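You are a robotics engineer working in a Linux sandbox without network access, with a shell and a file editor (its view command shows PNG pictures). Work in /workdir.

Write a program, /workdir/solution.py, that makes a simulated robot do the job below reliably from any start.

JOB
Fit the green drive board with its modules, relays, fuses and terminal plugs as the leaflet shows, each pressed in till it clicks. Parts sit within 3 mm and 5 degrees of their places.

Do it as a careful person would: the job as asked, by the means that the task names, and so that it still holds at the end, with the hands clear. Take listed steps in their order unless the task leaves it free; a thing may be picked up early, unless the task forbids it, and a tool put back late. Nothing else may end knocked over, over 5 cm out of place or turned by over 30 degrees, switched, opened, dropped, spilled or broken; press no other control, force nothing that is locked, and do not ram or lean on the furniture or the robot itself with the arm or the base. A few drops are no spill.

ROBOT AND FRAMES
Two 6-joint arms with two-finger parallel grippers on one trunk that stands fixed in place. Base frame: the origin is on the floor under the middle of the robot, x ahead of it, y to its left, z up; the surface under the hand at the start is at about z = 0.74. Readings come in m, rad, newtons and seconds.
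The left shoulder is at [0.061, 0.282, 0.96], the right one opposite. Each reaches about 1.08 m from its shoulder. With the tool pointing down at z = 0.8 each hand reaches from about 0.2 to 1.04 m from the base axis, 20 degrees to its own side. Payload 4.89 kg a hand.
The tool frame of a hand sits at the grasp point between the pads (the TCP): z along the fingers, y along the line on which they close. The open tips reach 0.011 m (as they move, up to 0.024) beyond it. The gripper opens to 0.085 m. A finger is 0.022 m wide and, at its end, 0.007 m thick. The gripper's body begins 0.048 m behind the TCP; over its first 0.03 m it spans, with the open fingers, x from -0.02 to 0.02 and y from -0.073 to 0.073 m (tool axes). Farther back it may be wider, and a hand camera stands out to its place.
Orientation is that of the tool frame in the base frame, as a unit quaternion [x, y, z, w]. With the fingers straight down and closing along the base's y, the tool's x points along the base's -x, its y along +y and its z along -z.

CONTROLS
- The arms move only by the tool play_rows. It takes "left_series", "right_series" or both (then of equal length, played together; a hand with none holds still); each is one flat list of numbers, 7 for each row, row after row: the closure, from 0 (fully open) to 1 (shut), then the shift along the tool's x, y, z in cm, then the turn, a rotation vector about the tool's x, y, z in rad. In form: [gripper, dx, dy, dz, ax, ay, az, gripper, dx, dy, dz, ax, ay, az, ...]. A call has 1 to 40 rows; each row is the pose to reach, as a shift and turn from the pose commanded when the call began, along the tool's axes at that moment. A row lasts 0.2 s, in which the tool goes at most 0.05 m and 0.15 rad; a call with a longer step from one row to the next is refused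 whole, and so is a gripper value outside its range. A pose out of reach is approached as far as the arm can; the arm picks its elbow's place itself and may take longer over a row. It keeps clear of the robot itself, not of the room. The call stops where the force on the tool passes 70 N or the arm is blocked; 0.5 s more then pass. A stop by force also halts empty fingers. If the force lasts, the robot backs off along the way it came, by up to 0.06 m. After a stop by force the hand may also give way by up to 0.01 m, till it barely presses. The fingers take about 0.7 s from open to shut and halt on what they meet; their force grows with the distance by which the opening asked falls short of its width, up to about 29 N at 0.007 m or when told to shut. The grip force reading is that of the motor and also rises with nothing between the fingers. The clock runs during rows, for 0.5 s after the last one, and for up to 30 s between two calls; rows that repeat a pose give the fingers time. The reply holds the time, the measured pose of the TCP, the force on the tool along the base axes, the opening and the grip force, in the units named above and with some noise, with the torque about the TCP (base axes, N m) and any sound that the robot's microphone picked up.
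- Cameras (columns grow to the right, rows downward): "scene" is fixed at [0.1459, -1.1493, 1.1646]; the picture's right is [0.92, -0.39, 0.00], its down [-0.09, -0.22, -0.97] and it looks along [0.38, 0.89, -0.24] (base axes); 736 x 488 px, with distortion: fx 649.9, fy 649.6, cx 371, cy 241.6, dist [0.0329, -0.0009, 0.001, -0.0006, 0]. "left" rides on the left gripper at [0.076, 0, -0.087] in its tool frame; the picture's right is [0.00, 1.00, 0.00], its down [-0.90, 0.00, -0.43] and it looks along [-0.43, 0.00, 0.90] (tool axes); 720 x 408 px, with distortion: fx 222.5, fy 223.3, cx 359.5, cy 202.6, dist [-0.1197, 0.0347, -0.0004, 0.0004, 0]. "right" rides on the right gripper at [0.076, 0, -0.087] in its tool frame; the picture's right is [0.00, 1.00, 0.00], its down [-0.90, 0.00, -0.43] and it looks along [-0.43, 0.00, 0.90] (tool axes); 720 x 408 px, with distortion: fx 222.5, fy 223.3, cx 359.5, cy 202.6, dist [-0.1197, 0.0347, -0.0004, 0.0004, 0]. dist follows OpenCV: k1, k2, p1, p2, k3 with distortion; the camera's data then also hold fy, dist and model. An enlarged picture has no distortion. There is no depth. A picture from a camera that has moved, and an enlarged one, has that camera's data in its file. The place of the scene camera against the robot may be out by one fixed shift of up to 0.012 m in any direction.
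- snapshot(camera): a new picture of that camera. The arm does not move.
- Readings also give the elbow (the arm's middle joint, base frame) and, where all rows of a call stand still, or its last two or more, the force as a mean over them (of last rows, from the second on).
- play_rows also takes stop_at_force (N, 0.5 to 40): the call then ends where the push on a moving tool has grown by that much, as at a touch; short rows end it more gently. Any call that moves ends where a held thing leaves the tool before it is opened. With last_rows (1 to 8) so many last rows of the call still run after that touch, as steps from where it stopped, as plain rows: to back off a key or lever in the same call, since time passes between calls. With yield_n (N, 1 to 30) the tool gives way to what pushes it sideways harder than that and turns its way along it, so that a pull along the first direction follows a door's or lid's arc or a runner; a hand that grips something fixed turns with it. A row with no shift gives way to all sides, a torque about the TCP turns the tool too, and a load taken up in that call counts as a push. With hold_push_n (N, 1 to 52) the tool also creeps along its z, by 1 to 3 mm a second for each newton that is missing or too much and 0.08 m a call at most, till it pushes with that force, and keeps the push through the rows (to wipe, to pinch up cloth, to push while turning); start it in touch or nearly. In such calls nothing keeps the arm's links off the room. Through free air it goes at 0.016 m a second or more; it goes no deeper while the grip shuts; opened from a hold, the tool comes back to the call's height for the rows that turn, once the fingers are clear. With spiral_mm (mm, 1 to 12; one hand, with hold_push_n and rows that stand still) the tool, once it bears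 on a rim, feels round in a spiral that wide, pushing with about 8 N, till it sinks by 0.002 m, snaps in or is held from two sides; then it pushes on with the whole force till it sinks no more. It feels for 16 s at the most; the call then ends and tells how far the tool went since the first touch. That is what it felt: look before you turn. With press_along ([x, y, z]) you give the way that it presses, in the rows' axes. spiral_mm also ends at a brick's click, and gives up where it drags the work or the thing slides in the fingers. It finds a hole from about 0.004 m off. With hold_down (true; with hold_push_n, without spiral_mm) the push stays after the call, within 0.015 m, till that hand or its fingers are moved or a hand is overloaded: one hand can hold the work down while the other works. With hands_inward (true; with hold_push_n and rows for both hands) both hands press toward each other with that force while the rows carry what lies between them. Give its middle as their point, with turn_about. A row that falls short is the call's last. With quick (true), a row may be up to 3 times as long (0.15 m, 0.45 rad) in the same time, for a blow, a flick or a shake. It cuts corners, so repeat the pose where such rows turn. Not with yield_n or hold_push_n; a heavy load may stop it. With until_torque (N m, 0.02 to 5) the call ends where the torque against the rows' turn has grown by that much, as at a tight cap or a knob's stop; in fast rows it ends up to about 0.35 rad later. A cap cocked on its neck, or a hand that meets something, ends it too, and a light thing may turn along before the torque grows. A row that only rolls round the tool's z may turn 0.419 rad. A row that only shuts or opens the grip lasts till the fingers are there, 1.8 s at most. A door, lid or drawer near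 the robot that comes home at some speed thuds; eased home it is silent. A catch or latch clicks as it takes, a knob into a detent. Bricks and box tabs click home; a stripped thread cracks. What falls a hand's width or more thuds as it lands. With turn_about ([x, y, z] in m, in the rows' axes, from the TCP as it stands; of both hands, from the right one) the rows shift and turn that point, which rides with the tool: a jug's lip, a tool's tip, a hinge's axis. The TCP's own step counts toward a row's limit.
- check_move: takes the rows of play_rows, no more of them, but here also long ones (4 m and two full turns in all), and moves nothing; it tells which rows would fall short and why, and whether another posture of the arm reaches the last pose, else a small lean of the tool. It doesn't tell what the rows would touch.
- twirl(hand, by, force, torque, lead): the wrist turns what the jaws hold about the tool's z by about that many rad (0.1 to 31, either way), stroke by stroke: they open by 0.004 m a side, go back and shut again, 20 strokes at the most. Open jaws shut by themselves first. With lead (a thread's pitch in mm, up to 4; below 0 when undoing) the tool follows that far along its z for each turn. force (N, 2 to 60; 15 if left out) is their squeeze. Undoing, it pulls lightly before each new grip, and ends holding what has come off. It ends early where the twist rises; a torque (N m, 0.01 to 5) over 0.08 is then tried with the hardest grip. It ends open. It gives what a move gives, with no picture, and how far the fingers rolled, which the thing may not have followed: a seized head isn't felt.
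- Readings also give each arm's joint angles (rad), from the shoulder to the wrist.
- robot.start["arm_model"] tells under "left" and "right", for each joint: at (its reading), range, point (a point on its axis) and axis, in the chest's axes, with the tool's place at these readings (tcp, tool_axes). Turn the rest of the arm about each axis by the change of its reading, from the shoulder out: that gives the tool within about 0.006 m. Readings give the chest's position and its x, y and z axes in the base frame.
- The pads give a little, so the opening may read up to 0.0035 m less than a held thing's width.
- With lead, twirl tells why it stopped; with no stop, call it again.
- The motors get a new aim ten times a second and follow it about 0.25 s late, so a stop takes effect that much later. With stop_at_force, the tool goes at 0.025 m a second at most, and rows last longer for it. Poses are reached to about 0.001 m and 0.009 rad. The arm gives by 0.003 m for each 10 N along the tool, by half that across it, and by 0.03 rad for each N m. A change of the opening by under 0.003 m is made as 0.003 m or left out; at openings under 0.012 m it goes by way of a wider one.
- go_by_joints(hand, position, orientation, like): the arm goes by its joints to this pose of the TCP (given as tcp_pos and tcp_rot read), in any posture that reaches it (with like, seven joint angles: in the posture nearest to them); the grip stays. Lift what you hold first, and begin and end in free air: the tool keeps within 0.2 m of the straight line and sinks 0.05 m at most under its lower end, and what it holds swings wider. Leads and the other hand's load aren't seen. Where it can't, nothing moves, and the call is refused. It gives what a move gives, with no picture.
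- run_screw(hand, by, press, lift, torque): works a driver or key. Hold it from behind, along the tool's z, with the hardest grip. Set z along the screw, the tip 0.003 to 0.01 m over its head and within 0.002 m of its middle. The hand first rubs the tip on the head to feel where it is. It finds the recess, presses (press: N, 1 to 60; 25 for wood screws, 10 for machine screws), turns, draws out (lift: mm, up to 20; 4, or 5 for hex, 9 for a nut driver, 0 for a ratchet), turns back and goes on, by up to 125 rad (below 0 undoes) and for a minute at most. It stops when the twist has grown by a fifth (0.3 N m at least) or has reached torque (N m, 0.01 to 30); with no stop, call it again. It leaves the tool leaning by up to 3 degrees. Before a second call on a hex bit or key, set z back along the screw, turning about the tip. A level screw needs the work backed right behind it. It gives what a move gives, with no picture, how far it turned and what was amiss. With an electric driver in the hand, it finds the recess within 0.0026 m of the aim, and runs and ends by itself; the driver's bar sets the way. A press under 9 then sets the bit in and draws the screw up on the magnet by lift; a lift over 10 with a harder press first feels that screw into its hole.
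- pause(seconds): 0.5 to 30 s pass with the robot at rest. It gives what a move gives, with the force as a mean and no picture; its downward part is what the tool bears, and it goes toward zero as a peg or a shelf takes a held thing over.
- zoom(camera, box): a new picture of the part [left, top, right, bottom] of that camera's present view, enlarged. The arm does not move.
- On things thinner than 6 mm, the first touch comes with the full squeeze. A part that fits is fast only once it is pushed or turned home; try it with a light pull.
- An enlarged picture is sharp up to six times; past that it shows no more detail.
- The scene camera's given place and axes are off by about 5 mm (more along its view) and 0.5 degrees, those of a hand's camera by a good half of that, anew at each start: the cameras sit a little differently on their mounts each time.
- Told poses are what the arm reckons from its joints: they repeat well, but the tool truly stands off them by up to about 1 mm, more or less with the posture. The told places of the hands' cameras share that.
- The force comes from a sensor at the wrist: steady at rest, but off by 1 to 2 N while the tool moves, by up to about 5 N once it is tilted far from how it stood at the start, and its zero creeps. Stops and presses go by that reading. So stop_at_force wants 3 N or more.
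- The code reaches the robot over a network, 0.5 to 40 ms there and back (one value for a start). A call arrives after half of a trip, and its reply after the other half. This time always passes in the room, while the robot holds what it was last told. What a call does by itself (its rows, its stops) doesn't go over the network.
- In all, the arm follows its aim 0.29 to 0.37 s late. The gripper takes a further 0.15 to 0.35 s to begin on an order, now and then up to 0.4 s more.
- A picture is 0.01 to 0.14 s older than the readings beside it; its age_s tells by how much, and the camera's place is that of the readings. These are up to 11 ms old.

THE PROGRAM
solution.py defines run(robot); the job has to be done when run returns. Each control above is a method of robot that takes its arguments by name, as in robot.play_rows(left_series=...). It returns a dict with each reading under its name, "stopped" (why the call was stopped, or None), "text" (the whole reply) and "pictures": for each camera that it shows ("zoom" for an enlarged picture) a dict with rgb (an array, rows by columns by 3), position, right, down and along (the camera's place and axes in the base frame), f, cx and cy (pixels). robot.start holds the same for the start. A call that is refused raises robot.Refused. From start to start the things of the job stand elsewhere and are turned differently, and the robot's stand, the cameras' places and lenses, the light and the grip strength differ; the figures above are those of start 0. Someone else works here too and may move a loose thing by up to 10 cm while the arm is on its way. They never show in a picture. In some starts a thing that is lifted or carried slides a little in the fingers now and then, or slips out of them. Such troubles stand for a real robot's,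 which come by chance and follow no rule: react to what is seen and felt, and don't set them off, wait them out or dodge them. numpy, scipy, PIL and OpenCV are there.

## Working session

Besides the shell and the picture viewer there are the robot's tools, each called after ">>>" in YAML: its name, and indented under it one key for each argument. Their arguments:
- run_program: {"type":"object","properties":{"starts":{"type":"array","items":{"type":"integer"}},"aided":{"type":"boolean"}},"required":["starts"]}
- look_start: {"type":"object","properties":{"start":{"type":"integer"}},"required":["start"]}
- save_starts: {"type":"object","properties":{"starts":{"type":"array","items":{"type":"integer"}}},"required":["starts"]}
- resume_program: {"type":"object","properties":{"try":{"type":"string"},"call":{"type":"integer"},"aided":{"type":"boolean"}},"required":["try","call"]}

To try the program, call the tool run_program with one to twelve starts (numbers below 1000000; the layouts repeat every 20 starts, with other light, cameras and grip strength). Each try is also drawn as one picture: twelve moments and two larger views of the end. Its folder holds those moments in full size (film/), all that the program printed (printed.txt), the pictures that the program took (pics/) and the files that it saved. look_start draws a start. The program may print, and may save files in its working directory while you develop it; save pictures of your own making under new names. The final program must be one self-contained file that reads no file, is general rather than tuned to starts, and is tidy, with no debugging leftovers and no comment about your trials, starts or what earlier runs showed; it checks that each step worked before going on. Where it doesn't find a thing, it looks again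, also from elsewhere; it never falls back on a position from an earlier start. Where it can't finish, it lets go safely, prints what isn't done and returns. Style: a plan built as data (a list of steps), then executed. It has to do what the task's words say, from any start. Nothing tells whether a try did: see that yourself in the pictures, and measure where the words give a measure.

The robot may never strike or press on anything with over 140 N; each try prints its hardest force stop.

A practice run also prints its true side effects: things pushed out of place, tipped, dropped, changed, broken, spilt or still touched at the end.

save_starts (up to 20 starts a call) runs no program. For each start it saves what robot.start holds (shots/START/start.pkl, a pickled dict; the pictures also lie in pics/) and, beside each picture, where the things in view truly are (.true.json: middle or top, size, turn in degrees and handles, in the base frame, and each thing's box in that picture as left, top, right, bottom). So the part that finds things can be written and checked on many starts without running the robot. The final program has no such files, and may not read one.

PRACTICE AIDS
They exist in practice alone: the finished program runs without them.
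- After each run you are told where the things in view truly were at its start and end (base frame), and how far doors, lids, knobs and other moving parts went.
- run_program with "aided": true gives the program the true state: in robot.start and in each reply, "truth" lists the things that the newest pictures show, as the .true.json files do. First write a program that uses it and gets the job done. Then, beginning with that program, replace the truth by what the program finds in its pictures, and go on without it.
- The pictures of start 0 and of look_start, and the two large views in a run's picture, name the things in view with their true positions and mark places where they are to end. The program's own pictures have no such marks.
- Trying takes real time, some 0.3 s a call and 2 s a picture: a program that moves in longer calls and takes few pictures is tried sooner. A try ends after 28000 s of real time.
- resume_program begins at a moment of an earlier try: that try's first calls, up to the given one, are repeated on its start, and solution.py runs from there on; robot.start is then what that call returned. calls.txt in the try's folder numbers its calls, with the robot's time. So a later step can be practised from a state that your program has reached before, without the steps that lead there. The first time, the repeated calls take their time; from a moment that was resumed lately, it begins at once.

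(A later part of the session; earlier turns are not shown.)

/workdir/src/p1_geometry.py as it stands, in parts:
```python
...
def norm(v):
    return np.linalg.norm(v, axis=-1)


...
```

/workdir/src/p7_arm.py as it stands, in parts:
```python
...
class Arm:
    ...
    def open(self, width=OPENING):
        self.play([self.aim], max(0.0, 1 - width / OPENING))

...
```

```bash
cd /workdir && sed -n 1540,1887p solution.py
```

```text
        self.map = Map(views, [board])
        for arm in list(self.arms):
            self.calibrate(arm)
        self.find_stand()
        self.map = Map(views, [board] + self.known[1:])

    def track(self, fixture, view, screens=(), freedom=ON_BENCH):
        """Brings the fixture's pose up to date from a view, also if it has been moved; gives the pose."""
        fit = search_near([view], fixture.shape, fixture.frame, 0.015, freedom, screens)
        if not sure(fit):
            moved = [search_near([view], fixture.shape, other.frame, 0.006, freedom, screens)
                     for other in sightings([view], fixture.shape, 3)]
            fit = best([fit] + moved)
        if not (convincing(fit) and fit.colour > 0.4):
            raise Unseen(f"the {fixture.name} is not where it was")
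        fixture.frame = fit.frame
        return fit.frame

    def locate(self, fixture, view, load=None, screens=lambda view: ()):
        """Tracks a fixture; if it is no longer in the view, looks from higher up and from several sides."""
        for turned in (None, 0.0, 1.5, -3.0):
            if turned is not None:
                view = self.look(fixture.frame[:3, 3], 0.45, 0.33, turned=turned, arms=self.arms[:1], load=load)
            with suppress(Unseen):
                self.track(fixture, view, screens(view))
                return view
        raise Trouble(f"the {fixture.name} is not to be seen")

    def view_board(self):
        """Takes two pictures of the whole board and keeps them for comparison."""
        arm, views = self.arms[0], []
        arm.open()
        for _ in range(4):
            middle = apply(self.board.frame, self.board.shape.middle)
            across = (yaw_of(self.board.frame) - np.clip(arm.azimuth, -1.5, 1.5)) % pi - pi / 2
            turned, slant = (across, 10) if not views else (-1.4 * np.sign(arm.azimuth), 30)
            view = self.locate(self.board, self.look(middle, 0.25, 0.26, radians(slant), turned, radians(12), [arm]))
            views = views + [view] if norm(apply(self.board.frame, self.board.shape.middle) - middle) < 0.01 else []
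            if len(views) == 2:
                self.map.update(views, self.known)
                self.board_views = [(arm, self.board.frame, view) for view in views]
                return
        raise Trouble("the board does not stay in place")

    # ------------------------------------------------------------ finding a part

    def find(self, kind):
        """The pose of a loose part of this kind, from two close looks."""
        shape = PARTS[kind]
        for shift in (None, *SURVEY_SHIFTS):
            if shift is not None:
                self.survey(shift)
                self.board_in_doubt = True
            if kind not in self.hints:
                fits = sightings(self.survey_views, shape, 8, self.likely(shape))
                self.hints[kind] = [fit.frame for fit in fits if fit.edges > 0.25 and fit.colour > 0.1]
            if self.board_in_doubt:
                frame = self.find_on_board(shape)
                if frame is not None:
                    return frame
                self.board_in_doubt = False
            while self.hints[kind]:
                with suppress(Unseen):
                    return self.inspect(shape, self.hints[kind].pop(0))
        raise Stuck("no such part is to be found")

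    def inspect(self, shape, hint):
        """Looks closely at the hinted pose, and around it if the part is not there."""
        screens, expected = self.known, apply(hint, shape.middle)
        first = self.look(expected, 0.24)
        fits = [search_near([first], shape, hint, 0.008, ON_BENCH, screens)]
        if not sure(fits[0]):
            self.map.update([first], self.known)
            fits += sightings([first], shape, 3, self.likely(shape))
        guess = max(fits, key=lambda fit: fit.score / (1 + 10 * norm(apply(fit.frame, shape.middle) - expected)))
        if guess.colour < 0.15:
            raise Unseen("nothing of its colour is there")
        place = apply(guess.frame, shape.middle)
        views = [first, self.second_look(place)]
        fit = search_near(views, shape, guess.frame, 0.006, NEAR_BENCH, screens)
        other = search_bench(views, shape, place, 0.012, screens)
        fit = other if other.score > 1.05 * fit.score else fit
        if not sure(fit):
            other = search_anyhow(views, shape, place, 0.02, screens)
            fit = other if other.score > 1.1 * fit.score and lowest(shape, other.frame) > TABLE - 2 * MM else fit
        if fit.edges < 0.35 or fit.colour < 0.2 or self.is_fitted(shape, fit.frame):
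            raise Unseen("no loose part of its shape is there")
        self.map.update(views[:1], self.known, [(shape, fit.frame)])
        to_rest = min((level - lowest(shape, fit.frame) for level in (TABLE, lowest(shape, hint))), key=abs)
        return shifted(fit.frame, Z * to_rest) if abs(to_rest) < 3 * MM else fit.frame

    def is_fitted(self, shape, frame):
        middle = apply(inverse(self.board.frame) @ frame, shape.middle)
        return any(norm(apply(seat(step), PARTS[step.kind].middle) - middle) < 0.015 for step in self.fitted)

    def second_look(self, place, slant=33):
        arm = self.arms[0]
        return self.look(place, 0.1, 0.23, radians(slant), -1.2 * np.sign(arm.azimuth), radians(18), [arm])

    def find_on_board(self, shape):
        """Compares the board with how it looked, and gives the pose of a part that has come to lie on it."""
        views = []
        for arm, frame, earlier in self.board_views:
            self.use(arm).travel(earlier.tool, self.heights())
            views.append(arm.photo(apply(frame, self.board.shape.middle), 0.25))
            with suppress(Unseen):
                if norm(self.track(self.board, views[-1])[:3, 3] - frame[:3, 3]) < 2 * MM:
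                    views[-1].before = earlier
        screens = self.known
        for _, place in spots(views[0], shape, DECK * MM + 0.012, self.over_board(0.022))[:3]:
            fit = search_anyhow(views, shape, place, 0.026, screens)
            if fit.edges > 0.22 and fit.colour > 0.1 and not self.is_fitted(shape, fit.frame):
                place = apply(fit.frame, shape.middle)
                close = [self.look(place, 0.1, arms=self.arms[:1]), self.second_look(place, 28)]
                fit = search_near(close + views, shape, fit.frame, 0.004, FREE, screens)
                if fit.edges > 0.35:
                    return fit.frame
        return None

    # ------------------------------------------------------------ moving a part

    def planner(self, step, margins=MARGINS[0]):
        return Planner(step, self.arms, self.board, self.stand, self.heights(margins))

    def glance(self, arm, shape, frame):
        """The pose of a part under the hand, if it is about where it is expected."""
        middle = apply(frame, shape.middle)
        views = [arm.photo(middle, 0.07)]
        near = refine(views, shape, frame, AS_KNOWN, (2, 1.5, 1, 1, 0.8, 0.6), self.known)
        fit = graded([Patch(views[0], shape, middle, 0.003)], near, self.known)
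        if not sure(fit):
            other = search_near(views, shape, frame, 0.003, AS_KNOWN, self.known)
            fit = other if other.edges > fit.edges + 0.1 else fit
        return fit.frame if fit.edges > 0.4 and norm(apply(fit.frame, shape.middle) - middle) < 4 * MM else None

    def pick(self, planner, move, frame):
        """Takes hold of the part; gives the grasp as it came out."""
        arm, grasp = self.use(move.arm), move.grasp
        arm.open(grasp.width + move.gap)
        arm.travel(arm.aloft(frame @ grasp.tool, arm.width), planner.heights)
        frame = self.glance(arm, planner.shape, frame)
        if frame is None:
            raise Trouble("the part is not where it was")
        self.failed_grasps.append(grasp)
        goal = frame @ grasp.tool
        arm.line_up(goal)
        if arm.feel(goal, 4 * MM, GUARD_FORCE)["stopped"] and arm.tool[2, 3] > goal[2, 3] + 1.5 * MM:
            raise Trouble("the fingers met something on the way down")
        if arm.tool[2, 3] > goal[2, 3] + 0.5 * MM:
            arm.feel(goal, MM, GUARD_FORCE)
        arm.shut()
        if abs(arm.width - grasp.width) > 3 * MM:
            arm.open(grasp.width + move.gap)
            raise Trouble("the fingers did not close on the part as expected")
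        self.failed_grasps.pop()
        self.taken_from = arm.tool
        drift = inverse(arm.tool) @ goal
        return Grasp(grasp.tool @ inverse(pose(position=drift[:3, 3] * (1, 0, 1))), grasp.width)

    def measure_hold(self, arm, shape, grasp):
        """The grasp as the camera shows it now, for the part may have slid in the fingers."""
        frame = arm.tool @ inverse(grasp.tool)
        earlier = arm.tool[:3, :3] @ -self.taken_from[2, :3]
        downs = [-Z] if earlier @ -Z > 0.95 else [-Z, earlier - Z, earlier]
        fit = search_hold(arm.photo(apply(frame, shape.middle), 2 * shape.radius + 0.025), shape, frame, downs)
        if fit.edges < 0.3:
            raise Trouble("the part does not sit in the fingers as it should")
        return Grasp(inverse(fit.frame) @ arm.tool, arm.width if abs(arm.width - grasp.width) > 2 * MM else grasp.width)

    def look_under(self, step, move):
        """Looks past the held part at its place, and brings fixture and map up to date."""
        def held(view):
            return [(PARTS[step.kind], view.tool @ inverse(move.grasp.tool))]

        view = move.arm.photo(apply(move.fixture.frame, move.place[:3, 3]), 0.15)
        if move.fixture is not BARE_BENCH:
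            view = self.locate(move.fixture, view, load_of(PARTS[step.kind], move.grasp), held)
        self.map.update([view], self.known, held=held(view))

    def bring(self, step, move):
        """Carries the part over its place, and looks at hold and place; gives the Move as it then stands."""
        arm, shape = move.arm, PARTS[step.kind]
        for _ in range(5):
            load = load_of(shape, move.grasp)
            arm.travel(arm.aloft(move.tool, arm.width, load), self.heights(), load)
            self.grasp = self.measure_hold(arm, shape, move.grasp)
            move = move._replace(grasp=self.grasp)
            self.look_under(step, move)
            gaps = (self.planner(step, margins).gap_at(move) for margins in MARGINS)
            move = move._replace(gap=next(filter(None, gaps), 0))
            if not move.gap:
                move = self.planner(step).move_from_hand(arm, self.grasp)
                if move is None:
                    break
            elif norm(move.tool[:2, 3] - arm.tool[:2, 3]) < 0.012 and angle_between(move.tool, arm.tool) < 0.12:
                return move
        raise Trouble("there is no room to set the part down as it is held")

    def lower(self, move, aside):
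        """Brings the part straight down to just above its place; gives the tool's pose for the place."""
        arm, above = move.arm, (6 if move.fixture is BARE_BENCH else 13) * MM
        goal = shifted(move.tool, aside * unit(np.cross(move.tool[:3, 1], Z)))
        arm.line_up(goal)
        return None if arm.feel(shifted(goal, Z * above), 5 * MM, GUARD_FORCE)["stopped"] else goal

    def release(self, move):
        move.arm.open(move.grasp.width + move.gap)
        self.grasp = None
        move.arm.rise(0.05)

    def set_down(self, step, move, goal):
        """Sets the part on the bench or into the stand; says whether it went down all the way."""
        move.arm.feel(shifted(goal, -6 * MM * Z), 1.5 * MM, 3)
        if move.arm.tool[2, 3] > goal[2, 3] + 4 * MM and move.fixture is self.stand:
            return False
        self.hints[step.kind].insert(0, move.fixture.frame @ move.place)
        self.release(move)
        return True

    def press(self, step, move, goal, again=False):
        """Presses the part into its socket. Gives None if it does not go in; else lets go and says whether it is home.

        Home is a part that has clicked, or that stays down in its socket when it is pressed there again.
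        """
        for force in PRESS_FORCES:
            clicked = "snap" in move.arm.feel(shifted(goal, -Z * (force * ARM_GIVE + 3 * MM)), 1.5 * MM, force)["text"]
            left = move.arm.tool[2, 3] - goal[2, 3]
            if clicked or left > 6 * MM:
                break
        if not clicked and left > 6 * MM:
            return None
        self.release(move)
        if clicked:
            return True
        place = self.board.frame @ move.place
        seen = self.glance(move.arm, PARTS[step.kind], place)
        self.hints[step.kind].insert(0, place)
        self.locate(self.board, move.arm.photo(place[:3, 3], 0.2))
        self.board_in_doubt = seen is None or self.in_socket(step, seen) is None
        return again and left < MM and not self.board_in_doubt

    def in_socket(self, step, frame):
        """The pose of the part straight over its seat, if that is about where it stands; else None."""
        for half in half_turns(PARTS[step.kind]):
            place = self.board.frame @ seat(step) @ half
            off = frame[:3, 3] - place[:3, 3]
            if norm(off[:2]) < 3 * MM and off[2] < 6 * MM and angle_between(frame, place) < radians(9):
                return shifted(place, Z * max(0.0, off[2]))
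        return None

    def advance(self, step):
        """Finds the part and makes one move with it; says whether it is now fitted."""
        frame = self.find(step.kind)
        started = self.in_socket(step, frame)
        frame = frame if started is None else started
        self.hints[step.kind].insert(0, frame)
        for rough, margins in product((False, True), MARGINS):
            planner = self.planner(step, margins)
            move = planner.first_move(frame, failed=self.failed_grasps, rough=rough)
            if move:
                break
        else:
            raise Trouble("no hand can get at the part")
        self.grasp = self.pick(planner, move, frame)
        self.hints[step.kind].pop(0)
        move = move._replace(grasp=self.grasp)
        if started is not None and move.fixture is self.board:
            home = self.press(step, move, shifted(move.arm.tool, Z * (move.tool[2, 3] - move.arm.tool[2, 3])), True)
            if home is not None:
                return home
        for aside in FEELERS:
            move.arm.rise(0.02)
            move = self.bring(step, move)
            goal = self.lower(move, aside)
            if goal is None:
                continue
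            if move.fixture is not self.board:
                if self.set_down(step, move, goal):
                    return False
            elif (home := self.press(step, move, goal)) is not None:
                return home
        raise Trouble(f"the part does not go into its place in the {move.fixture.name}")

    def let_go(self, step):
        """Sets what the hand holds on a free spot, tilted as it was taken, and lifts the open hand clear."""
        arm, shape = self.arms[0], PARTS[step.kind]
        if self.grasp:
            load = load_of(shape, self.grasp)
            for spot in self.planner(step).free_spots(arm.tool[:3, 3]) * arm.holding:
                with suppress(Trouble):
                    arm.rise(0.02)
                    arm.travel(self.over(spot, load), self.heights(), load)
                    break
            with suppress(Trouble):
                for _ in range(3):
                    if not arm.holding or arm.feel(shifted(arm.tool, -0.1 * Z), 3 * MM, 3)["stopped"]:
                        break
            below = on_table(shape, arm.tool @ inverse(self.grasp.tool))
            self.hints[step.kind].insert(0, below)
            self.grasp, self.board_in_doubt = None, norm(below[:2, 3] - self.board.frame[:2, 3]) < 0.2
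        if arm.closure:
            arm.open(min(arm.width + GAPS[1], OPENING))
        arm.rise(max(0.01, arm.aloft(arm.tool, arm.width)[2, 3] - arm.tool[2, 3]))

    def over(self, spot, load):
        """A tool pose over the spot, tilted as when it took its load, from which it can go down to the bench."""
        arm, heights = self.arms[0], self.heights()
        for yaw in sorted(steps(pi, pi / 6), key=abs):
            tool = pose(turn(yaw * Z) @ self.taken_from[:3, :3], spot + 0.03 * Z)
            if arm.fits(tool, OPENING, heights) and arm.fits(arm.aloft(tool, arm.width, load), arm.width, heights):
                return arm.aloft(tool, arm.width, load)
        raise Trouble("the hand has no room there")

    def fit(self, step):
        """Moves the step's part until it is fitted, and takes it into the model of the board."""
        self.failed_grasps = []
        for _ in range(ATTEMPTS):
            try:
                self.arms[0].open()
                if self.advance(step):
                    self.fitted.append(step)
                    self.board.shape, self.board_in_doubt = board_with(self.fitted), False
                    return
            except Trouble as trouble:
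                print(f"{step.name}: {trouble}")
                with suppress(Trouble):
                    self.let_go(step)
        raise Stuck("too many attempts failed")

    def finish(self):
        for arm in self.arms:
            with suppress(Trouble):
                arm.open()
                arm.travel(arm.park, self.heights())


def run(robot):
    job = Job(robot)
    try:
        job.prepare()
        for step in PLAN:
            with suppress(Trouble):
                job.view_board()
            job.fit(step)
            print(f"fitted: {step.name}")
    except (Trouble, Stuck) as trouble:
        print(f"stopped, as {trouble}; not fitted:", ", ".join(step.name for step in PLAN if step not in job.fitted))
    job.finish()
```

```bash
cd /workdir && cp solution.py dev/solution_final_022.py && cat dev/show.py | head -30; ls runs/022_start111/pics/*.png | sed 's/.*\///' | tr '\n' ' ' | cut -c1-1500
```

```text
# show.py run cols scale n... : views with their fits drawn (n followed by 'r' = raw; 'c' = crop x3 round the last fit)
from lib import *
run=sys.argv[1]; run=glob.glob(f'/workdir/runs/{run}*')[0] if not os.path.isdir(run) else run
F=run_fits(run); ims=[]
for a in sys.argv[4:]:
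    n=int(a.rstrip('rc')); v=run_view(run,n); im=v.rgb[:,:,::-1].copy(); last={}
    for ns,k,T,who in F:
        if n in ns: last[k]=T
    if 'c' in a:
        k=[k for k in last if k!='board'][-1]; u=v.project(apply(last[k],SH[k].middle)); s=max(1.0,200/(SH[k].radius*v.focal/norm(last[k][:3,3]-v.eye))/1.2)
        M=np.array([[s,0,300-s*u[0]],[0,s,205-s*u[1]]]); v.rgb=cv2.warpAffine(v.rgb,M,(600,411),flags=cv2.INTER_CUBIC); v.focal*=s; v.centre=v.centre*s+M[:,2]; v.size=np.array([600,411]); im=v.rgb[:,:,::-1].copy(); last={k:last[k]}
    if 'r' not in a:
        for k,T in last.items(): draw(v,SH[k],T,im,(255,255,0) if k=='board' else (0,255,255))
    ims.append(label(im,f"{n} {v.d['who']}"))
sheet(ims,int(sys.argv[2]),'/workdir/pics/show.png',float(sys.argv[3]))
000_left.png 000_right.png 000_scene.png 003_zoom.png 006_zoom.png 008_zoom.png 012_zoom.png 014_zoom.png 016_zoom.png 020_zoom.png 023_zoom.png 025_zoom.png 028_zoom.png 034_zoom.png 036_zoom.png 039_zoom.png 041_zoom.png 045_zoom.png 048_zoom.png 052_zoom.png 054_zoom.png 060_zoom.png 068_zoom.png 069_zoom.png 079_zoom.png 081_zoom.png 086_zoom.png 089_zoom.png 092_zoom.png 099_zoom.png 100_zoom.png 110_zoom.png 113_zoom.png 119_zoom.png 121_zoom.png 124_zoom.png 131_zoom.png 132_zoom.png 141_zoom.png 144_zoom.png 147_zoom.png 154_zoom.png 155_zoom.png 164_zoom.png 166_zoom.png 170_zoom.png 176_zoom.png 177_zoom.png 184_zoom.png 185_zoom.png 191_zoom.png 192_zoom.png 199_zoom.png 200_zoom.png 213_zoom.png 216_zoom.png 219_zoom.png 221_zoom.png 224_zoom.png 226_zoom.png 229_zoom.png 236_zoom.png 237_zoom.png 245_zoom.png 248_zoom.png 252_zoom.png 258_zoom.png 259_zoom.png 269_zoom.png 271_zoom.png 277_zoom.png 279_zoom.png 283_zoom.png 289_zoom.png 290_zoom.png 299_zoom.png 301_zoom.png 304_zoom.png 306_zoom.png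 309_zoom.png 316_zoom.png 317_zoom.png 325_zoom.png 327_zoom.png 330_zoom.png 333_zoom.png 336_zoom.png 343_zoom.png 344_zoom.png 353_zoom.png 355_zoom.png 358_zoom.png 364_zoom.png 365_zoom.png 374_zoom.png 376_zoom.png 380_zoom.png 382_zoom.png 386_zoom.png 392_zoom.png 393_zoom.png 401_zoom.png 403_zoom.png 408_zoom.png 415_zoom.png 416_zoom.png 424_zoom.png 427_zoom.png 430_zoom.png 436_zoom.png 437_zoom.png 445_zoom.png 448_zoom.png 451_zoom.png 453_zoom.png 456
```

```bash
mkdir -p /workdir/dev/ends && cd /workdir/dev && cat > ends.py <<'EOF'
import re,sys,numpy as np
PLAN=[("controller module",-70,-46,360),("converter module",-5,-46,360),("radio module",44,-46,360),("bridge module",-75,2,360),("bridge module",-17,2,360),("grey relay",37,2,360),("grey relay",83,2,360),("pink fuse",85,-46,180),("yellow fuse",34,50,180),("orange terminal plug",83,50,180),("green terminal plug",-75,50,180),("green terminal plug",-17,50,180)]
for line in open(sys.argv[1]):
    tag,rest=line.split('|',1)
    th=[(m[0].strip(),np.array(eval(m[1])),float(m[2])) for m in re.findall(r'([a-z ]+) middle (\[[^\]]*\]), turned (-?[\d.]+)',rest)]
    b=[t for t in th if t[0]=='drive board'][0]
    a=np.radians(b[2]);R=np.array([[np.cos(a),-np.sin(a)],[np.sin(a),np.cos(a)]])
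    d=[];an=[]
    for n,x,y,sym in PLAN:
        w=b[1][:2]+R@np.array([x,y])/1000
        t=min((t for t in th if t[0]==n),key=lambda t:np.linalg.norm(t[1][:2]-w))
        d.append(np.linalg.norm(t[1][:2]-w)*1000);an.append(abs((t[2]-b[2]+sym/2)%sym-sym/2))
    print(tag,'worst mm %.1f'%max(d),'worst deg %.0f'%max(an),np.round(d,1))
EOF
cat > ends/022.txt <<'EOF'
110|drive board middle [0.57, 0.109, 0.754], turned -77.0 degrees; bridge module middle [0.568, 0.126, 0.773], turned -77.0 degrees; bridge module middle [0.555, 0.182, 0.773], turned -77.0 degrees; controller module middle [0.509, 0.166, 0.769], turned -77.0 degrees; converter module middle [0.524, 0.103, 0.769], turned -77.0 degrees; radio module middle [0.535, 0.055, 0.778], turned -77.0 degrees; grey relay middle [0.591, 0.028, 0.776], turned -77.0 degrees; grey relay middle [0.58, 0.073, 0.776], turned -77.0 degrees; yellow fuse middle [0.626, 0.087, 0.774], turned 103.0 degrees; pink fuse middle [0.544, 0.016, 0.774], turned 103.0 degrees; green terminal plug middle [0.615, 0.137, 0.771], turned -77.0 degrees; green terminal plug middle [0.602, 0.193, 0.771], turned 103.0 degrees; orange terminal plug middle [0.638, 0.039, 0.771], turned -77.0 degrees
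111|drive board middle [0.438, 0.097, 0.754], turned -90.0 degrees; bridge module middle [0.441, 0.172, 0.773], turned -90.0 degrees; bridge module middle [0.44, 0.114, 0.773], turned -90.0 degrees; controller module middle [0.393, 0.167, 0.769], turned -90.0 degrees; converter module middle [0.392, 0.102, 0.769], turned -91.0 degrees; radio module middle [0.392, 0.054, 0.777], turned -91.0 degrees; grey relay middle [0.44, 0.06, 0.776], turned -91.0 degrees; grey relay middle [0.439, 0.014, 0.776], turned -90.0 degrees; yellow fuse middle [0.488, 0.062, 0.774], turned 90.0 degrees; pink fuse middle [0.391, 0.013, 0.774], turned 90.0 degrees; green terminal plug middle [0.488, 0.113, 0.771], turned -90.0 degrees; green terminal plug middle [0.489, 0.172, 0.771], turned 89.0 degrees; orange terminal plug middle [0.487, 0.014, 0.771], turned 89.0 degrees
112|drive board middle [0.704, 0.097, 0.754], turned -90.0 degrees; bridge module middle [0.705, 0.114, 0.773], turned -89.0 degrees; bridge module middle [0.705, 0.172, 0.773], turned -90.0 degrees; controller module middle [0.657, 0.167, 0.769], turned -90.0 degrees; converter module middle [0.658, 0.102, 0.769], turned -89.0 degrees; radio module middle [0.658, 0.053, 0.778], turned -90.0 degrees; grey relay middle [0.706, 0.06, 0.776], turned -90.0 degrees; grey relay middle [0.706, 0.014, 0.776], turned -90.0 degrees; yellow fuse middle [0.754, 0.064, 0.774], turned 90.0 degrees; pink fuse middle [0.658, 0.012, 0.774], turned 90.0 degrees; green terminal plug middle [0.753, 0.172, 0.771], turned 91.0 degrees; green terminal plug middle [0.753, 0.115, 0.771], turned 90.0 degrees; orange terminal plug middle [0.754, 0.015, 0.771], turned -90.0 degrees
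113|drive board middle [0.755, -0.025, 0.754], turned -90.0 degrees; bridge module middle [0.756, 0.05, 0.773], turned -90.0 degrees; bridge module middle [0.757, -0.007, 0.773], turned -89.0 degrees; controller module middle [0.709, 0.045, 0.769], turned -89.0 degrees; converter module middle [0.709, -0.02, 0.769], turned -90.0 degrees; radio module middle [0.709, -0.069, 0.777], turned -90.0 degrees; grey relay middle [0.758, -0.108, 0.776], turned -90.0 degrees; grey relay middle [0.757, -0.062, 0.776], turned -90.0 degrees; yellow fuse middle [0.805, -0.058, 0.774], turned 90.0 degrees; pink fuse middle [0.71, -0.11, 0.774], turned 90.0 degrees; green terminal plug middle [0.805, -0.007, 0.771], turned 90.0 degrees; green terminal plug middle [0.804, 0.051, 0.771], turned -90.0 degrees; orange terminal plug middle [0.806, -0.107, 0.771], turned -90.0 degrees
114|drive board middle [0.625, -0.055, 0.754], turned -90.0 degrees; bridge module middle [0.627, -0.038, 0.773], turned -90.0 degrees; bridge module middle [0.627, 0.02, 0.773], turned -90.0 degrees; controller module middle [0.579, 0.015, 0.769], turned -90.0 degrees; converter module middle [0.579, -0.05, 0.769], turned -90.0 degrees; radio module middle [0.579, -0.099, 0.778], turned -90.0 degrees; grey relay middle [0.627, -0.092, 0.776], turned -90.0 degrees; grey relay middle [0.627, -0.138, 0.776], turned -90.0 degrees; yellow fuse middle [0.675, -0.089, 0.774], turned 90.0 degrees; pink fuse middle [0.579, -0.14, 0.774], turned 90.0 degrees; green terminal plug middle [0.675, 0.02, 0.771], turned 90.0 degrees; green terminal plug middle [0.675, -0.038, 0.771], turned 90.0 degrees; orange terminal plug middle [0.675, -0.138, 0.771], turned 90.0 degrees
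115|drive board middle [0.575, -0.105, 0.754], turned -90.0 degrees; bridge module middle [0.577, -0.03, 0.773], turned -90.0 degrees; bridge module middle [0.577, -0.088, 0.773], turned -90.0 degrees; controller module middle [0.529, -0.035, 0.769], turned -90.0 degrees; converter module middle [0.529, -0.1, 0.769], turned -90.0 degrees; radio module middle [0.529, -0.149, 0.778], turned -90.0 degrees; grey relay middle [0.577, -0.142, 0.776], turned -90.0 degrees; grey relay middle [0.577, -0.188, 0.776], turned -90.0 degrees; yellow fuse middle [0.625, -0.139, 0.774], turned 90.0 degrees; pink fuse middle [0.529, -0.19, 0.774], turned 90.0 degrees; green terminal plug middle [0.625, -0.03, 0.771], turned -90.0 degrees; green terminal plug middle [0.625, -0.088, 0.771], turned -90.0 degrees; orange terminal plug middle [0.625, -0.188, 0.771], turned -90.0 degrees
116|drive board middle [0.641, -0.04, 0.754], turned -178.0 degrees; bridge module middle [0.716, -0.039, 0.773], turned -178.0 degrees; bridge module middle [0.658, -0.041, 0.773], turned -178.0 degrees; controller module middle [0.709, 0.009, 0.769], turned -178.0 degrees; converter module middle [0.644, 0.006, 0.769], turned -178.0 degrees; radio module middle [0.595, 0.005, 0.778], turned -178.0 degrees; grey relay middle [0.604, -0.043, 0.776], turned -178.0 degrees; grey relay middle [0.558, -0.045, 0.776], turned -178.0 degrees; yellow fuse middle [0.609, -0.091, 0.774], turned -178.0 degrees; pink fuse middle [0.554, 0.003, 0.774], turned -178.0 degrees; green terminal plug middle [0.718, -0.087, 0.771], turned 2.0 degrees; green terminal plug middle [0.66, -0.089, 0.771], turned -178.0 degrees; orange terminal plug middle [0.56, -0.093, 0.771], turned 2.0 degrees
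117|drive board middle [0.617, -0.044, 0.754], turned -91.0 degrees; bridge module middle [0.62, -0.028, 0.773], turned -91.0 degrees; bridge module middle [0.621, 0.03, 0.773], turned -91.0 degrees; controller module middle [0.573, 0.027, 0.769], turned -91.0 degrees; converter module middle [0.571, -0.038, 0.769], turned -91.0 degrees; radio module middle [0.57, -0.087, 0.777], turned -91.0 degrees; grey relay middle [0.618, -0.081, 0.776], turned -91.0 degrees; grey relay middle [0.617, -0.127, 0.776], turned -91.0 degrees; yellow fuse middle [0.666, -0.079, 0.774], turned 89.0 degrees; pink fuse middle [0.569, -0.128, 0.774], turned 89.0 degrees; green terminal plug middle [0.668, -0.029, 0.771], turned -91.0 degrees; green terminal plug middle [0.669, 0.03, 0.771], turned -91.0 degrees; orange terminal plug middle [0.665, -0.129, 0.771], turned -91.0 degrees
118|drive board middle [0.434, -0.073, 0.754], turned -178.0 degrees; bridge module middle [0.451, -0.075, 0.773], turned -178.0 degrees; bridge module middle [0.509, -0.073, 0.773], turned -178.0 degrees; controller module middle [0.503, -0.025, 0.769], turned -178.0 degrees; converter module middle [0.438, -0.028, 0.769], turned -178.0 degrees; radio module middle [0.389, -0.029, 0.778], turned -178.0 degrees; grey relay middle [0.351, -0.078, 0.776], turned -178.0 degrees; grey relay middle [0.397, -0.077, 0.776], turned -178.0 degrees; yellow fuse middle [0.402, -0.125, 0.774], turned -178.0 degrees; pink fuse middle [0.347, -0.03, 0.774], turned -178.0 degrees; green terminal plug middle [0.453, -0.123, 0.771], turned 2.0 degrees; green terminal plug middle [0.511, -0.121, 0.771], turned 2.0 degrees; orange terminal plug middle [0.353, -0.126, 0.771], turned 2.0 degrees
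119|drive board middle [0.564, -0.078, 0.754], turned -88.0 degrees; bridge module middle [0.565, -0.061, 0.773], turned -87.0 degrees; bridge module middle [0.563, -0.003, 0.773], turned -88.0 degrees; controller module middle [0.515, -0.01, 0.769], turned -88.0 degrees; converter module middle [0.518, -0.075, 0.769], turned -88.0 degrees; radio module middle [0.52, -0.124, 0.777], turned -88.0 degrees; grey relay middle [0.57, -0.161, 0.776], turned -87.0 degrees; grey relay middle [0.568, -0.115, 0.776], turned -87.0 degrees; yellow fuse middle [0.615, -0.11, 0.774], turned 92.0 degrees; pink fuse middle [0.522, -0.165, 0.774], turned 92.0 degrees; green terminal plug middle [0.613, -0.059, 0.771], turned 93.0 degrees; green terminal plug middle [0.611, -0.001, 0.771], turned 92.0 degrees; orange terminal plug middle [0.618, -0.159, 0.771], turned -88.0 degrees
EOF
python3 ends.py ends/022.txt
```

```text
110 worst mm 1.0 worst deg 0 [1.  0.5 0.8 0.5 0.1 0.5 0.7 0.3 0.4 0.7 0.4 0.2]
111 worst mm 1.4 worst deg 1 [1.  0.  1.  1.  0.  0.  1.  1.4 1.  1.  1.  1. ]
112 worst mm 1.4 worst deg 1 [1.  0.  0.  1.  1.  0.  0.  0.  1.  1.  1.  1.4]
113 worst mm 1.4 worst deg 1 [0.  0.  0.  1.  1.  0.  1.  1.  1.  1.4 1.4 1. ]
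114 worst mm 0.0 worst deg 0 [0. 0. 0. 0. 0. 0. 0. 0. 0. 0. 0. 0.]
115 worst mm 0.0 worst deg 0 [0. 0. 0. 0. 0. 0. 0. 0. 0. 0. 0. 0.]
116 worst mm 0.7 worst deg 0 [0.7 0.4 0.7 0.4 0.4 0.3 0.2 0.4 0.3 0.2 0.5 0.5]
117 worst mm 1.3 worst deg 0 [0.8 0.2 0.3 1.2 1.2 0.4 0.6 0.6 0.4 1.3 0.7 1.3]
118 worst mm 1.3 worst deg 0 [0.8 1.3 0.7 0.6 0.6 0.7 0.2 0.4 0.9 0.2 0.7 0.7]
119 worst mm 1.2 worst deg 1 [0.7 0.4 0.6 0.4 0.4 0.7 1.1 1.1 0.3 1.2 0.5 0.5]
```

```bash
cd /workdir && cat > solution.py <<'EOF'
def run(robot):
    print(robot.start["stopped"])
    print(robot.start["text"][:900])
EOF
python3 - <<'EOF'
import cv2,numpy as np
ns=[170,176,177,184,185,191,192,199,200,213,216,219]
ims=[]
for n in ns:
    im=cv2.imread(f'/workdir/runs/022_start111/pics/{n:03d}_zoom.png'); im=cv2.resize(im,(520,295)); cv2.putText(im,str(n),(5,20),0,0.7,(0,255,255),2); ims.append(im)
cv2.imwrite('/workdir/pics/s111.png',np.vstack([np.hstack(ims[i:i+3]) for i in range(0,12,3)]))
EOF
```

```text
(no output)
```

>>> resume_program:
  try: "022_start111"
  call: 179
  aided: true

```text
start 111: the program ran to its end; ended at 377 s after 0 calls; force stops 1, the hardest at 70 N; side effects: none; picture: runs/023_start111/film.png
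truly, at the start (base frame, m): drive board middle [0.438, 0.097, 0.754], turned -91.0 degrees; bridge module middle [0.55, 0.299, 0.753], turned -49.0 degrees; bridge module middle [0.586, 0.002, 0.753], turned -14.0 degrees; controller module middle [0.644, 0.37, 0.749], turned -156.0 degrees; converter module middle [0.483, -0.183, 0.75], turned 24.0 degrees; radio module middle [0.555, 0.183, 0.749], turned 103.0 degrees; grey relay middle [0.611, 0.1, 0.753], turned -171.0 degrees; grey relay middle [0.357, -0.111, 0.753], turned -46.0 degrees; yellow fuse middle [0.637, 0.163, 0.744], turned 110.0 degrees; pink fuse middle [0.622, -0.231, 0.744], turned 82.0 degrees; green terminal plug middle [0.695, 0.193, 0.747], turned 24.0 degrees; green terminal plug middle [0.556, -0.076, 0.747], turned 31.0 degrees; orange terminal plug middle [0.556, 0.087, 0.747], turned 65.0 degrees; black post sleeve middle [0.65, 0.465, 0.759], turned -90.0 degrees; brass thumb nut middle [0.565, 0.46, 0.747], turned -90.0 degrees; green axle collar middle [0.495, 0.48, 0.749], turned -90.0 degrees
truly, at the end (base frame, m): drive board middle [0.438, 0.097, 0.754], turned -91.0 degrees; bridge module middle [0.55, 0.299, 0.753], turned -49.0 degrees; bridge module middle [0.586, 0.002, 0.753], turned -14.0 degrees; controller module middle [0.393, 0.167, 0.769], turned -90.0 degrees; converter module middle [0.392, 0.102, 0.769], turned -91.0 degrees; radio module middle [0.414, -0.041, 0.746], turned -130.0 degrees; grey relay middle [0.611, 0.1, 0.753], turned -171.0 degrees; grey relay middle [0.357, -0.111, 0.753], turned -46.0 degrees; yellow fuse middle [0.637, 0.163, 0.744], turned 110.0 degrees; pink fuse middle [0.622, -0.231, 0.744], turned 82.0 degrees; green terminal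 plug middle [0.695, 0.193, 0.747], turned 24.0 degrees; green terminal plug middle [0.556, -0.076, 0.747], turned 31.0 degrees; orange terminal plug middle [0.556, 0.087, 0.747], turned 65.0 degrees; green axle collar middle [0.495, 0.48, 0.749], turned -90.0 degrees; brass thumb nut middle [0.565, 0.46, 0.747], turned -90.0 degrees; yellow axle collar middle [0.5, 0.54, 0.744], turned -90.0 degrees
None
time: 376.6
left_tcp_pos: [0.4377, 0.2642, 0.8686]
left_tcp_rot: [0.428, 0.904, 0.0, 0.002]
left_force: [-0.5, -0.4, -0.2]
left_mean force: [-0.36, -0.92, -0.21]
left_moment: [0.07, -0.05, 0.01]
left_gripper_width: 0.0848
left_gripper_force: 0.1
left_joint angles: [0.056, 0.014, 0.0, 2.335, 2.351, 1.569, -0.829]
left_elbow: [0.065, 0.4129, 1.385]
right_tcp_pos: [0.4007, -0.6005, 1.0794]
right_tcp_rot: [-0.002, 1.0, 0.0, 0.0]
right_force: [-0.4, -0.4, -0.1]
right_mean force: [-0.47, -0.34, -0.09]
right_moment: [0.06, -0.06, -0.01]
right_gripper_width: 0.0853
right_gripper_force: 0.1
right_joint angles: [-0.841, -0.305, 0.0, 1.988, 1.682, 1.573, -0.845]
right_elbow: [-0.0199, -0.32, 1.3651]
left joints allow a turn about the tool's z of: [2.094, -3.84]
chest position: [0.0, 0.0001, 0.9599]
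chest axes: [[1.0, 0.0, 0.0], [0.0, 1.0, 0.0], [0.0, 0.0, 1.0]]
stops so far: 1, the hardest at 70 N
```

View /workdir/pics/s111.png

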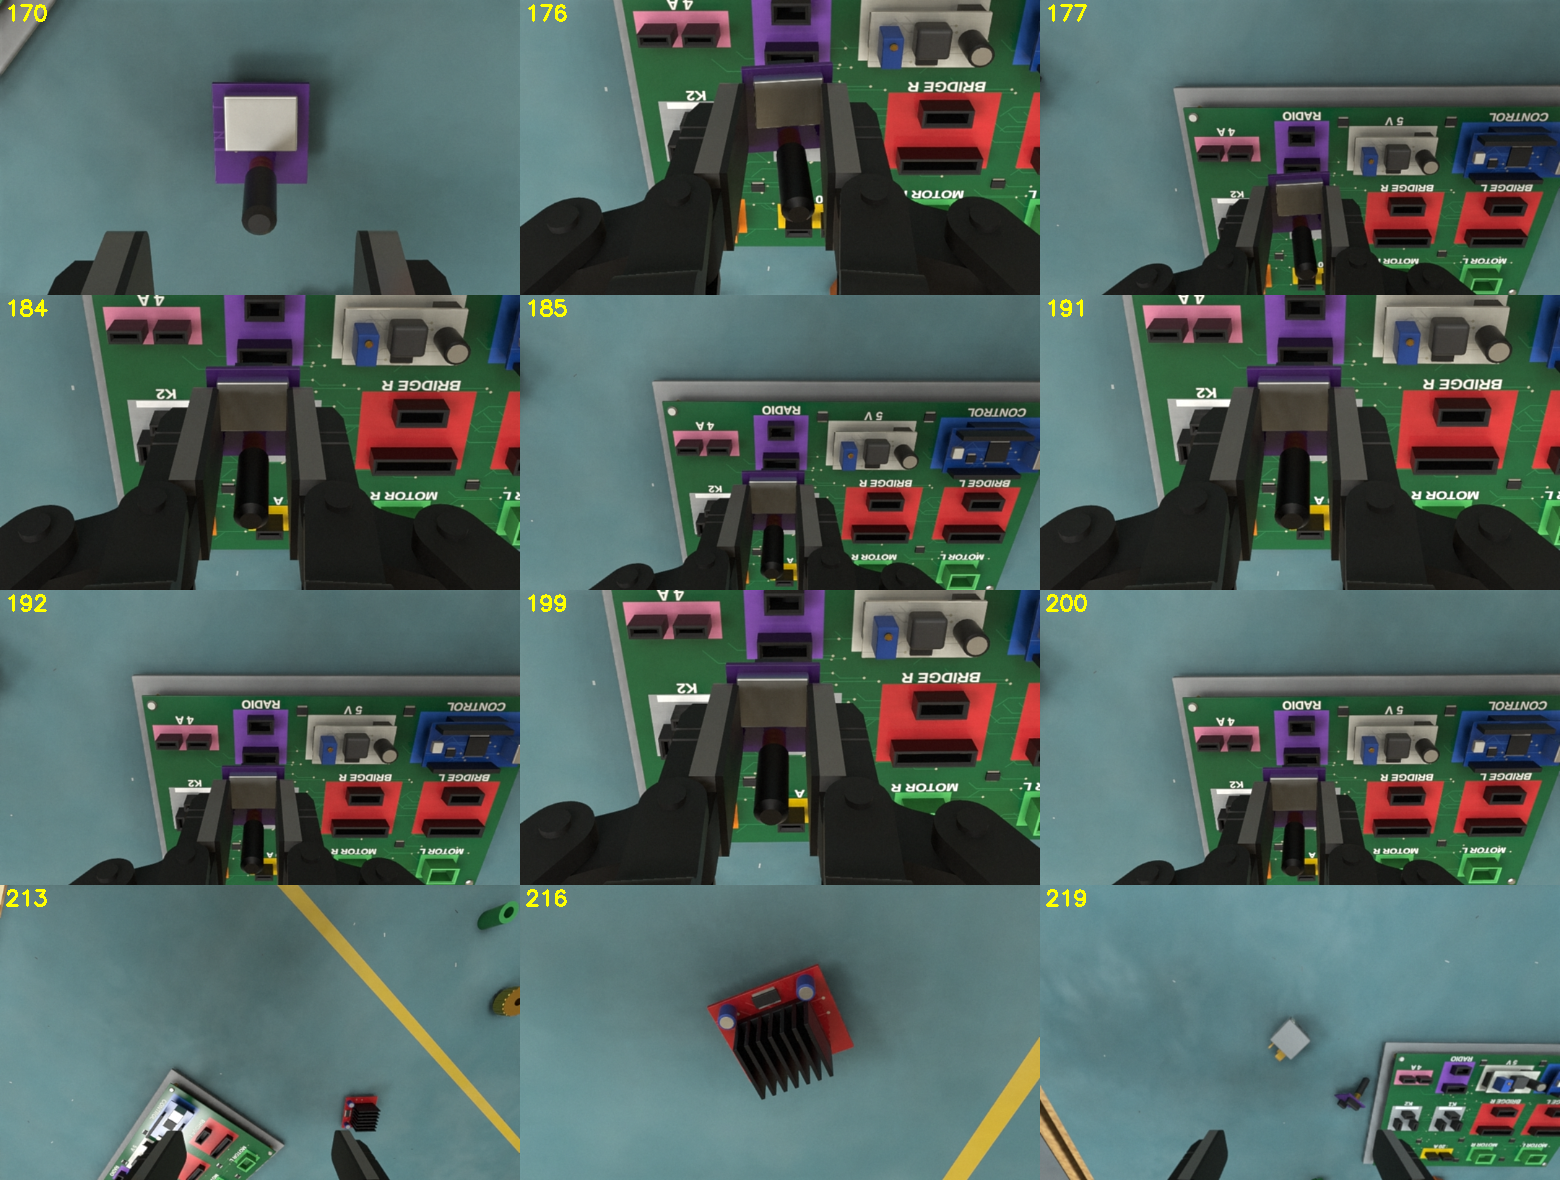

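>>> resume_program:
  try: "022_start111"
  call: 172
  aided: true

```text
start 111: the program ran to its end; ended at 362 s after 0 calls; force stops 1, the hardest at 70 N; side effects: db radio is still touched; picture: runs/024_start111/film.png
truly, at the start (base frame, m): drive board middle [0.438, 0.097, 0.754], turned -91.0 degrees; bridge module middle [0.55, 0.299, 0.753], turned -49.0 degrees; bridge module middle [0.586, 0.002, 0.753], turned -14.0 degrees; controller module middle [0.644, 0.37, 0.749], turned -156.0 degrees; converter module middle [0.483, -0.183, 0.75], turned 24.0 degrees; radio module middle [0.555, 0.183, 0.749], turned 103.0 degrees; grey relay middle [0.611, 0.1, 0.753], turned -171.0 degrees; grey relay middle [0.357, -0.111, 0.753], turned -46.0 degrees; yellow fuse middle [0.637, 0.163, 0.744], turned 110.0 degrees; pink fuse middle [0.622, -0.231, 0.744], turned 82.0 degrees; green terminal plug middle [0.695, 0.193, 0.747], turned 24.0 degrees; green terminal plug middle [0.556, -0.076, 0.747], turned 31.0 degrees; orange terminal plug middle [0.556, 0.087, 0.747], turned 65.0 degrees; black post sleeve middle [0.65, 0.465, 0.759], turned -90.0 degrees; brass thumb nut middle [0.565, 0.46, 0.747], turned -90.0 degrees; green axle collar middle [0.495, 0.48, 0.749], turned -90.0 degrees
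truly, at the end (base frame, m): drive board middle [0.438, 0.097, 0.754], turned -91.0 degrees; bridge module middle [0.55, 0.299, 0.753], turned -49.0 degrees; bridge module middle [0.586, 0.002, 0.753], turned -14.0 degrees; controller module middle [0.393, 0.167, 0.769], turned -90.0 degrees; converter module middle [0.392, 0.102, 0.769], turned -91.0 degrees; radio module middle [0.393, 0.051, 0.804], turned -91.0 degrees; grey relay middle [0.611, 0.1, 0.753], turned -171.0 degrees; grey relay middle [0.357, -0.111, 0.753], turned -46.0 degrees; yellow fuse middle [0.637, 0.163, 0.744], turned 110.0 degrees; pink fuse middle [0.622, -0.231, 0.744], turned 82.0 degrees; green terminal plug middle [0.695, 0.193, 0.747], turned 24.0 degrees; green terminal plug middle [0.556, -0.076, 0.747], turned 31.0 degrees; orange terminal plug middle [0.556, 0.087, 0.747], turned 65.0 degrees; fuse stand middle [0.66, -0.115, 0.747], turned -90.0 degrees; black banana plug middle [0.528, -0.466, 0.747], turned -90.0 degrees; blue banana plug middle [0.528, -0.747, 0.747], turned -90.0 degrees
None
time: 361.6
left_tcp_pos: [0.3934, 0.0507, 0.8183]
left_tcp_rot: [0.006, 1.0, 0.003, 0.003]
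left_force: [-0.4, -0.6, -0.5]
left_mean force: [-0.44, -0.84, -0.38]
left_moment: [0.1, -0.05, -0.01]
left_gripper_width: 0.0181
left_gripper_force: 37.6
left_joint angles: [0.567, 0.316, 0.0, 2.143, 2.459, 1.578, 0.555]
left_elbow: [0.167, 0.3429, 1.364]
right_tcp_pos: [0.4007, -0.6005, 1.0794]
right_tcp_rot: [-0.002, 1.0, 0.0, 0.0]
right_force: [-0.4, -0.1, 0.3]
right_mean force: [-0.18, 0.03, 0.09]
right_moment: [0.02, -0.06, 0.01]
right_gripper_width: 0.0853
right_gripper_force: 0.1
right_joint angles: [-0.841, -0.305, 0.0, 1.988, 1.682, 1.573, -0.845]
right_elbow: [-0.0199, -0.32, 1.3651]
left joints allow a turn about the tool's z of: [3.491, -2.443]
chest position: [0.0, 0.0001, 0.9599]
chest axes: [[1.0, 0.0, 0.0], [0.0, 1.0, 0.0], [0.0, 0.0, 1.0]]
stops so far: 1, the hardest at 70 N
```

>>> resume_program:
  try: "022_start111"
  call: 176
  aided: true

```text
start 111: the program ran to its end; ended at 371 s after 0 calls; force stops 0; side effects: db radio is still touched; picture: runs/025_start111/film.png
truly, at the start (base frame, m): drive board middle [0.438, 0.097, 0.754], turned -91.0 degrees; bridge module middle [0.55, 0.299, 0.753], turned -49.0 degrees; bridge module middle [0.586, 0.002, 0.753], turned -14.0 degrees; controller module middle [0.644, 0.37, 0.749], turned -156.0 degrees; converter module middle [0.483, -0.183, 0.75], turned 24.0 degrees; radio module middle [0.555, 0.183, 0.749], turned 103.0 degrees; grey relay middle [0.611, 0.1, 0.753], turned -171.0 degrees; grey relay middle [0.357, -0.111, 0.753], turned -46.0 degrees; yellow fuse middle [0.637, 0.163, 0.744], turned 110.0 degrees; pink fuse middle [0.622, -0.231, 0.744], turned 82.0 degrees; green terminal plug middle [0.695, 0.193, 0.747], turned 24.0 degrees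; green terminal plug middle [0.556, -0.076, 0.747], turned 31.0 degrees; orange terminal plug middle [0.556, 0.087, 0.747], turned 65.0 degrees; black post sleeve middle [0.65, 0.465, 0.759], turned -90.0 degrees; brass thumb nut middle [0.565, 0.46, 0.747], turned -90.0 degrees; green axle collar middle [0.495, 0.48, 0.749], turned -90.0 degrees
truly, at the end (base frame, m): drive board middle [0.438, 0.097, 0.754], turned -91.0 degrees; bridge module middle [0.55, 0.299, 0.753], turned -49.0 degrees; bridge module middle [0.586, 0.002, 0.753], turned -14.0 degrees; controller module middle [0.393, 0.167, 0.769], turned -90.0 degrees; converter module middle [0.392, 0.102, 0.769], turned -91.0 degrees; radio module middle [0.41, 0.295, 0.827], turned -140.0 degrees; grey relay middle [0.611, 0.1, 0.753], turned -171.0 degrees; grey relay middle [0.357, -0.111, 0.753], turned -46.0 degrees; yellow fuse middle [0.637, 0.163, 0.744], turned 110.0 degrees; pink fuse middle [0.622, -0.231, 0.744], turned 82.0 degrees; green terminal plug middle [0.695, 0.193, 0.747], turned 24.0 degrees; green terminal plug middle [0.556, -0.076, 0.747], turned 31.0 degrees; orange terminal plug middle [0.556, 0.087, 0.747], turned 65.0 degrees; green axle collar middle [0.495, 0.48, 0.749], turned -90.0 degrees; brass thumb nut middle [0.565, 0.46, 0.747], turned -90.0 degrees; brass thumb nut middle [0.57, 0.525, 0.747], turned -90.0 degrees
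None
time: 371.3
left_tcp_pos: [0.4101, 0.2946, 0.8408]
left_tcp_rot: [0.425, 0.905, 0.002, -0.001]
left_force: [-0.2, -0.8, -0.3]
left_mean force: [-0.13, -0.78, -0.41]
left_moment: [0.11, -0.03, -0.01]
left_gripper_width: 0.0181
left_gripper_force: 37.6
left_joint angles: [-0.023, -0.005, 0.0, 2.456, 2.45, 1.574, -0.899]
left_elbow: [0.058, 0.4129, 1.385]
right_tcp_pos: [0.4007, -0.6005, 1.0794]
right_tcp_rot: [-0.002, 1.0, -0.001, 0.0]
right_force: [-0.2, -0.1, -0.2]
right_mean force: [-0.18, -0.1, -0.11]
right_moment: [0.01, -0.05, 0.0]
right_gripper_width: 0.0853
right_gripper_force: 0.1
right_joint angles: [-0.841, -0.305, 0.0, 1.988, 1.682, 1.573, -0.845]
right_elbow: [-0.0199, -0.32, 1.3651]
left joints allow a turn about the tool's z of: [2.094, -3.84]
chest position: [0.0, 0.0001, 0.9599]
chest axes: [[1.0, 0.0, 0.0], [0.0, 1.0, 0.0], [0.0, 0.0, 1.0]]
stops so far: 1, the hardest at
```

```bash
cd /workdir && cat > solution.py <<'EOF'
def run(robot):
    print(robot.start["stopped"])
    print(" | ".join(l for l in robot.start["text"].splitlines() if not l.startswith(("right", "chest", "left_joint", "left_elbow", "left joints"))))
EOF
```

```text
(no output)
```

>>> resume_program:
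  try: "022_start111"
  call: 177
  aided: true

```text
start 111: the program ran to its end; ended at 373 s after 0 calls; force stops 0; side effects: db radio is still touched; picture: runs/026_start111/film.png
truly, at the start (base frame, m): drive board middle [0.438, 0.097, 0.754], turned -91.0 degrees; bridge module middle [0.55, 0.299, 0.753], turned -49.0 degrees; bridge module middle [0.586, 0.002, 0.753], turned -14.0 degrees; controller module middle [0.644, 0.37, 0.749], turned -156.0 degrees; converter module middle [0.483, -0.183, 0.75], turned 24.0 degrees; radio module middle [0.555, 0.183, 0.749], turned 103.0 degrees; grey relay middle [0.611, 0.1, 0.753], turned -171.0 degrees; grey relay middle [0.357, -0.111, 0.753], turned -46.0 degrees; yellow fuse middle [0.637, 0.163, 0.744], turned 110.0 degrees; pink fuse middle [0.622, -0.231, 0.744], turned 82.0 degrees; green terminal plug middle [0.695, 0.193, 0.747], turned 24.0 degrees; green terminal plug middle [0.556, -0.076, 0.747], turned 31.0 degrees; orange terminal plug middle [0.556, 0.087, 0.747], turned 65.0 degrees; black post sleeve middle [0.65, 0.465, 0.759], turned -90.0 degrees; brass thumb nut middle [0.565, 0.46, 0.747], turned -90.0 degrees; green axle collar middle [0.495, 0.48, 0.749], turned -90.0 degrees
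truly, at the end (base frame, m): drive board middle [0.438, 0.097, 0.754], turned -91.0 degrees; bridge module middle [0.55, 0.299, 0.753], turned -49.0 degrees; bridge module middle [0.586, 0.002, 0.753], turned -14.0 degrees; controller module middle [0.393, 0.167, 0.769], turned -90.0 degrees; converter module middle [0.392, 0.102, 0.769], turned -91.0 degrees; radio module middle [0.41, 0.295, 0.837], turned -140.0 degrees; grey relay middle [0.611, 0.1, 0.753], turned -171.0 degrees; grey relay middle [0.357, -0.111, 0.753], turned -46.0 degrees; yellow fuse middle [0.637, 0.163, 0.744], turned 110.0 degrees; pink fuse middle [0.622, -0.231, 0.744], turned 82.0 degrees; green terminal plug middle [0.695, 0.193, 0.747], turned 24.0 degrees; green terminal plug middle [0.556, -0.076, 0.747], turned 31.0 degrees; orange terminal plug middle [0.556, 0.087, 0.747], turned 65.0 degrees; green axle collar middle [0.495, 0.48, 0.749], turned -90.0 degrees; brass thumb nut middle [0.565, 0.46, 0.747], turned -90.0 degrees; brass thumb nut middle [0.57, 0.525, 0.747], turned -90.0 degrees
None
time: 372.6 | left_tcp_pos: [0.4102, 0.2946, 0.8506] | left_tcp_rot: [0.425, 0.905, 0.002, -0.001] | left_force: [-0.4, -0.9, -0.8] | left_mean force: [-0.52, -0.77, -0.59] | left_moment: [0.15, -0.05, -0.01] | left_gripper_width: 0.0181 | left_gripper_force: 37.6 | stops so far: 1, the hardest at 70 N
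```

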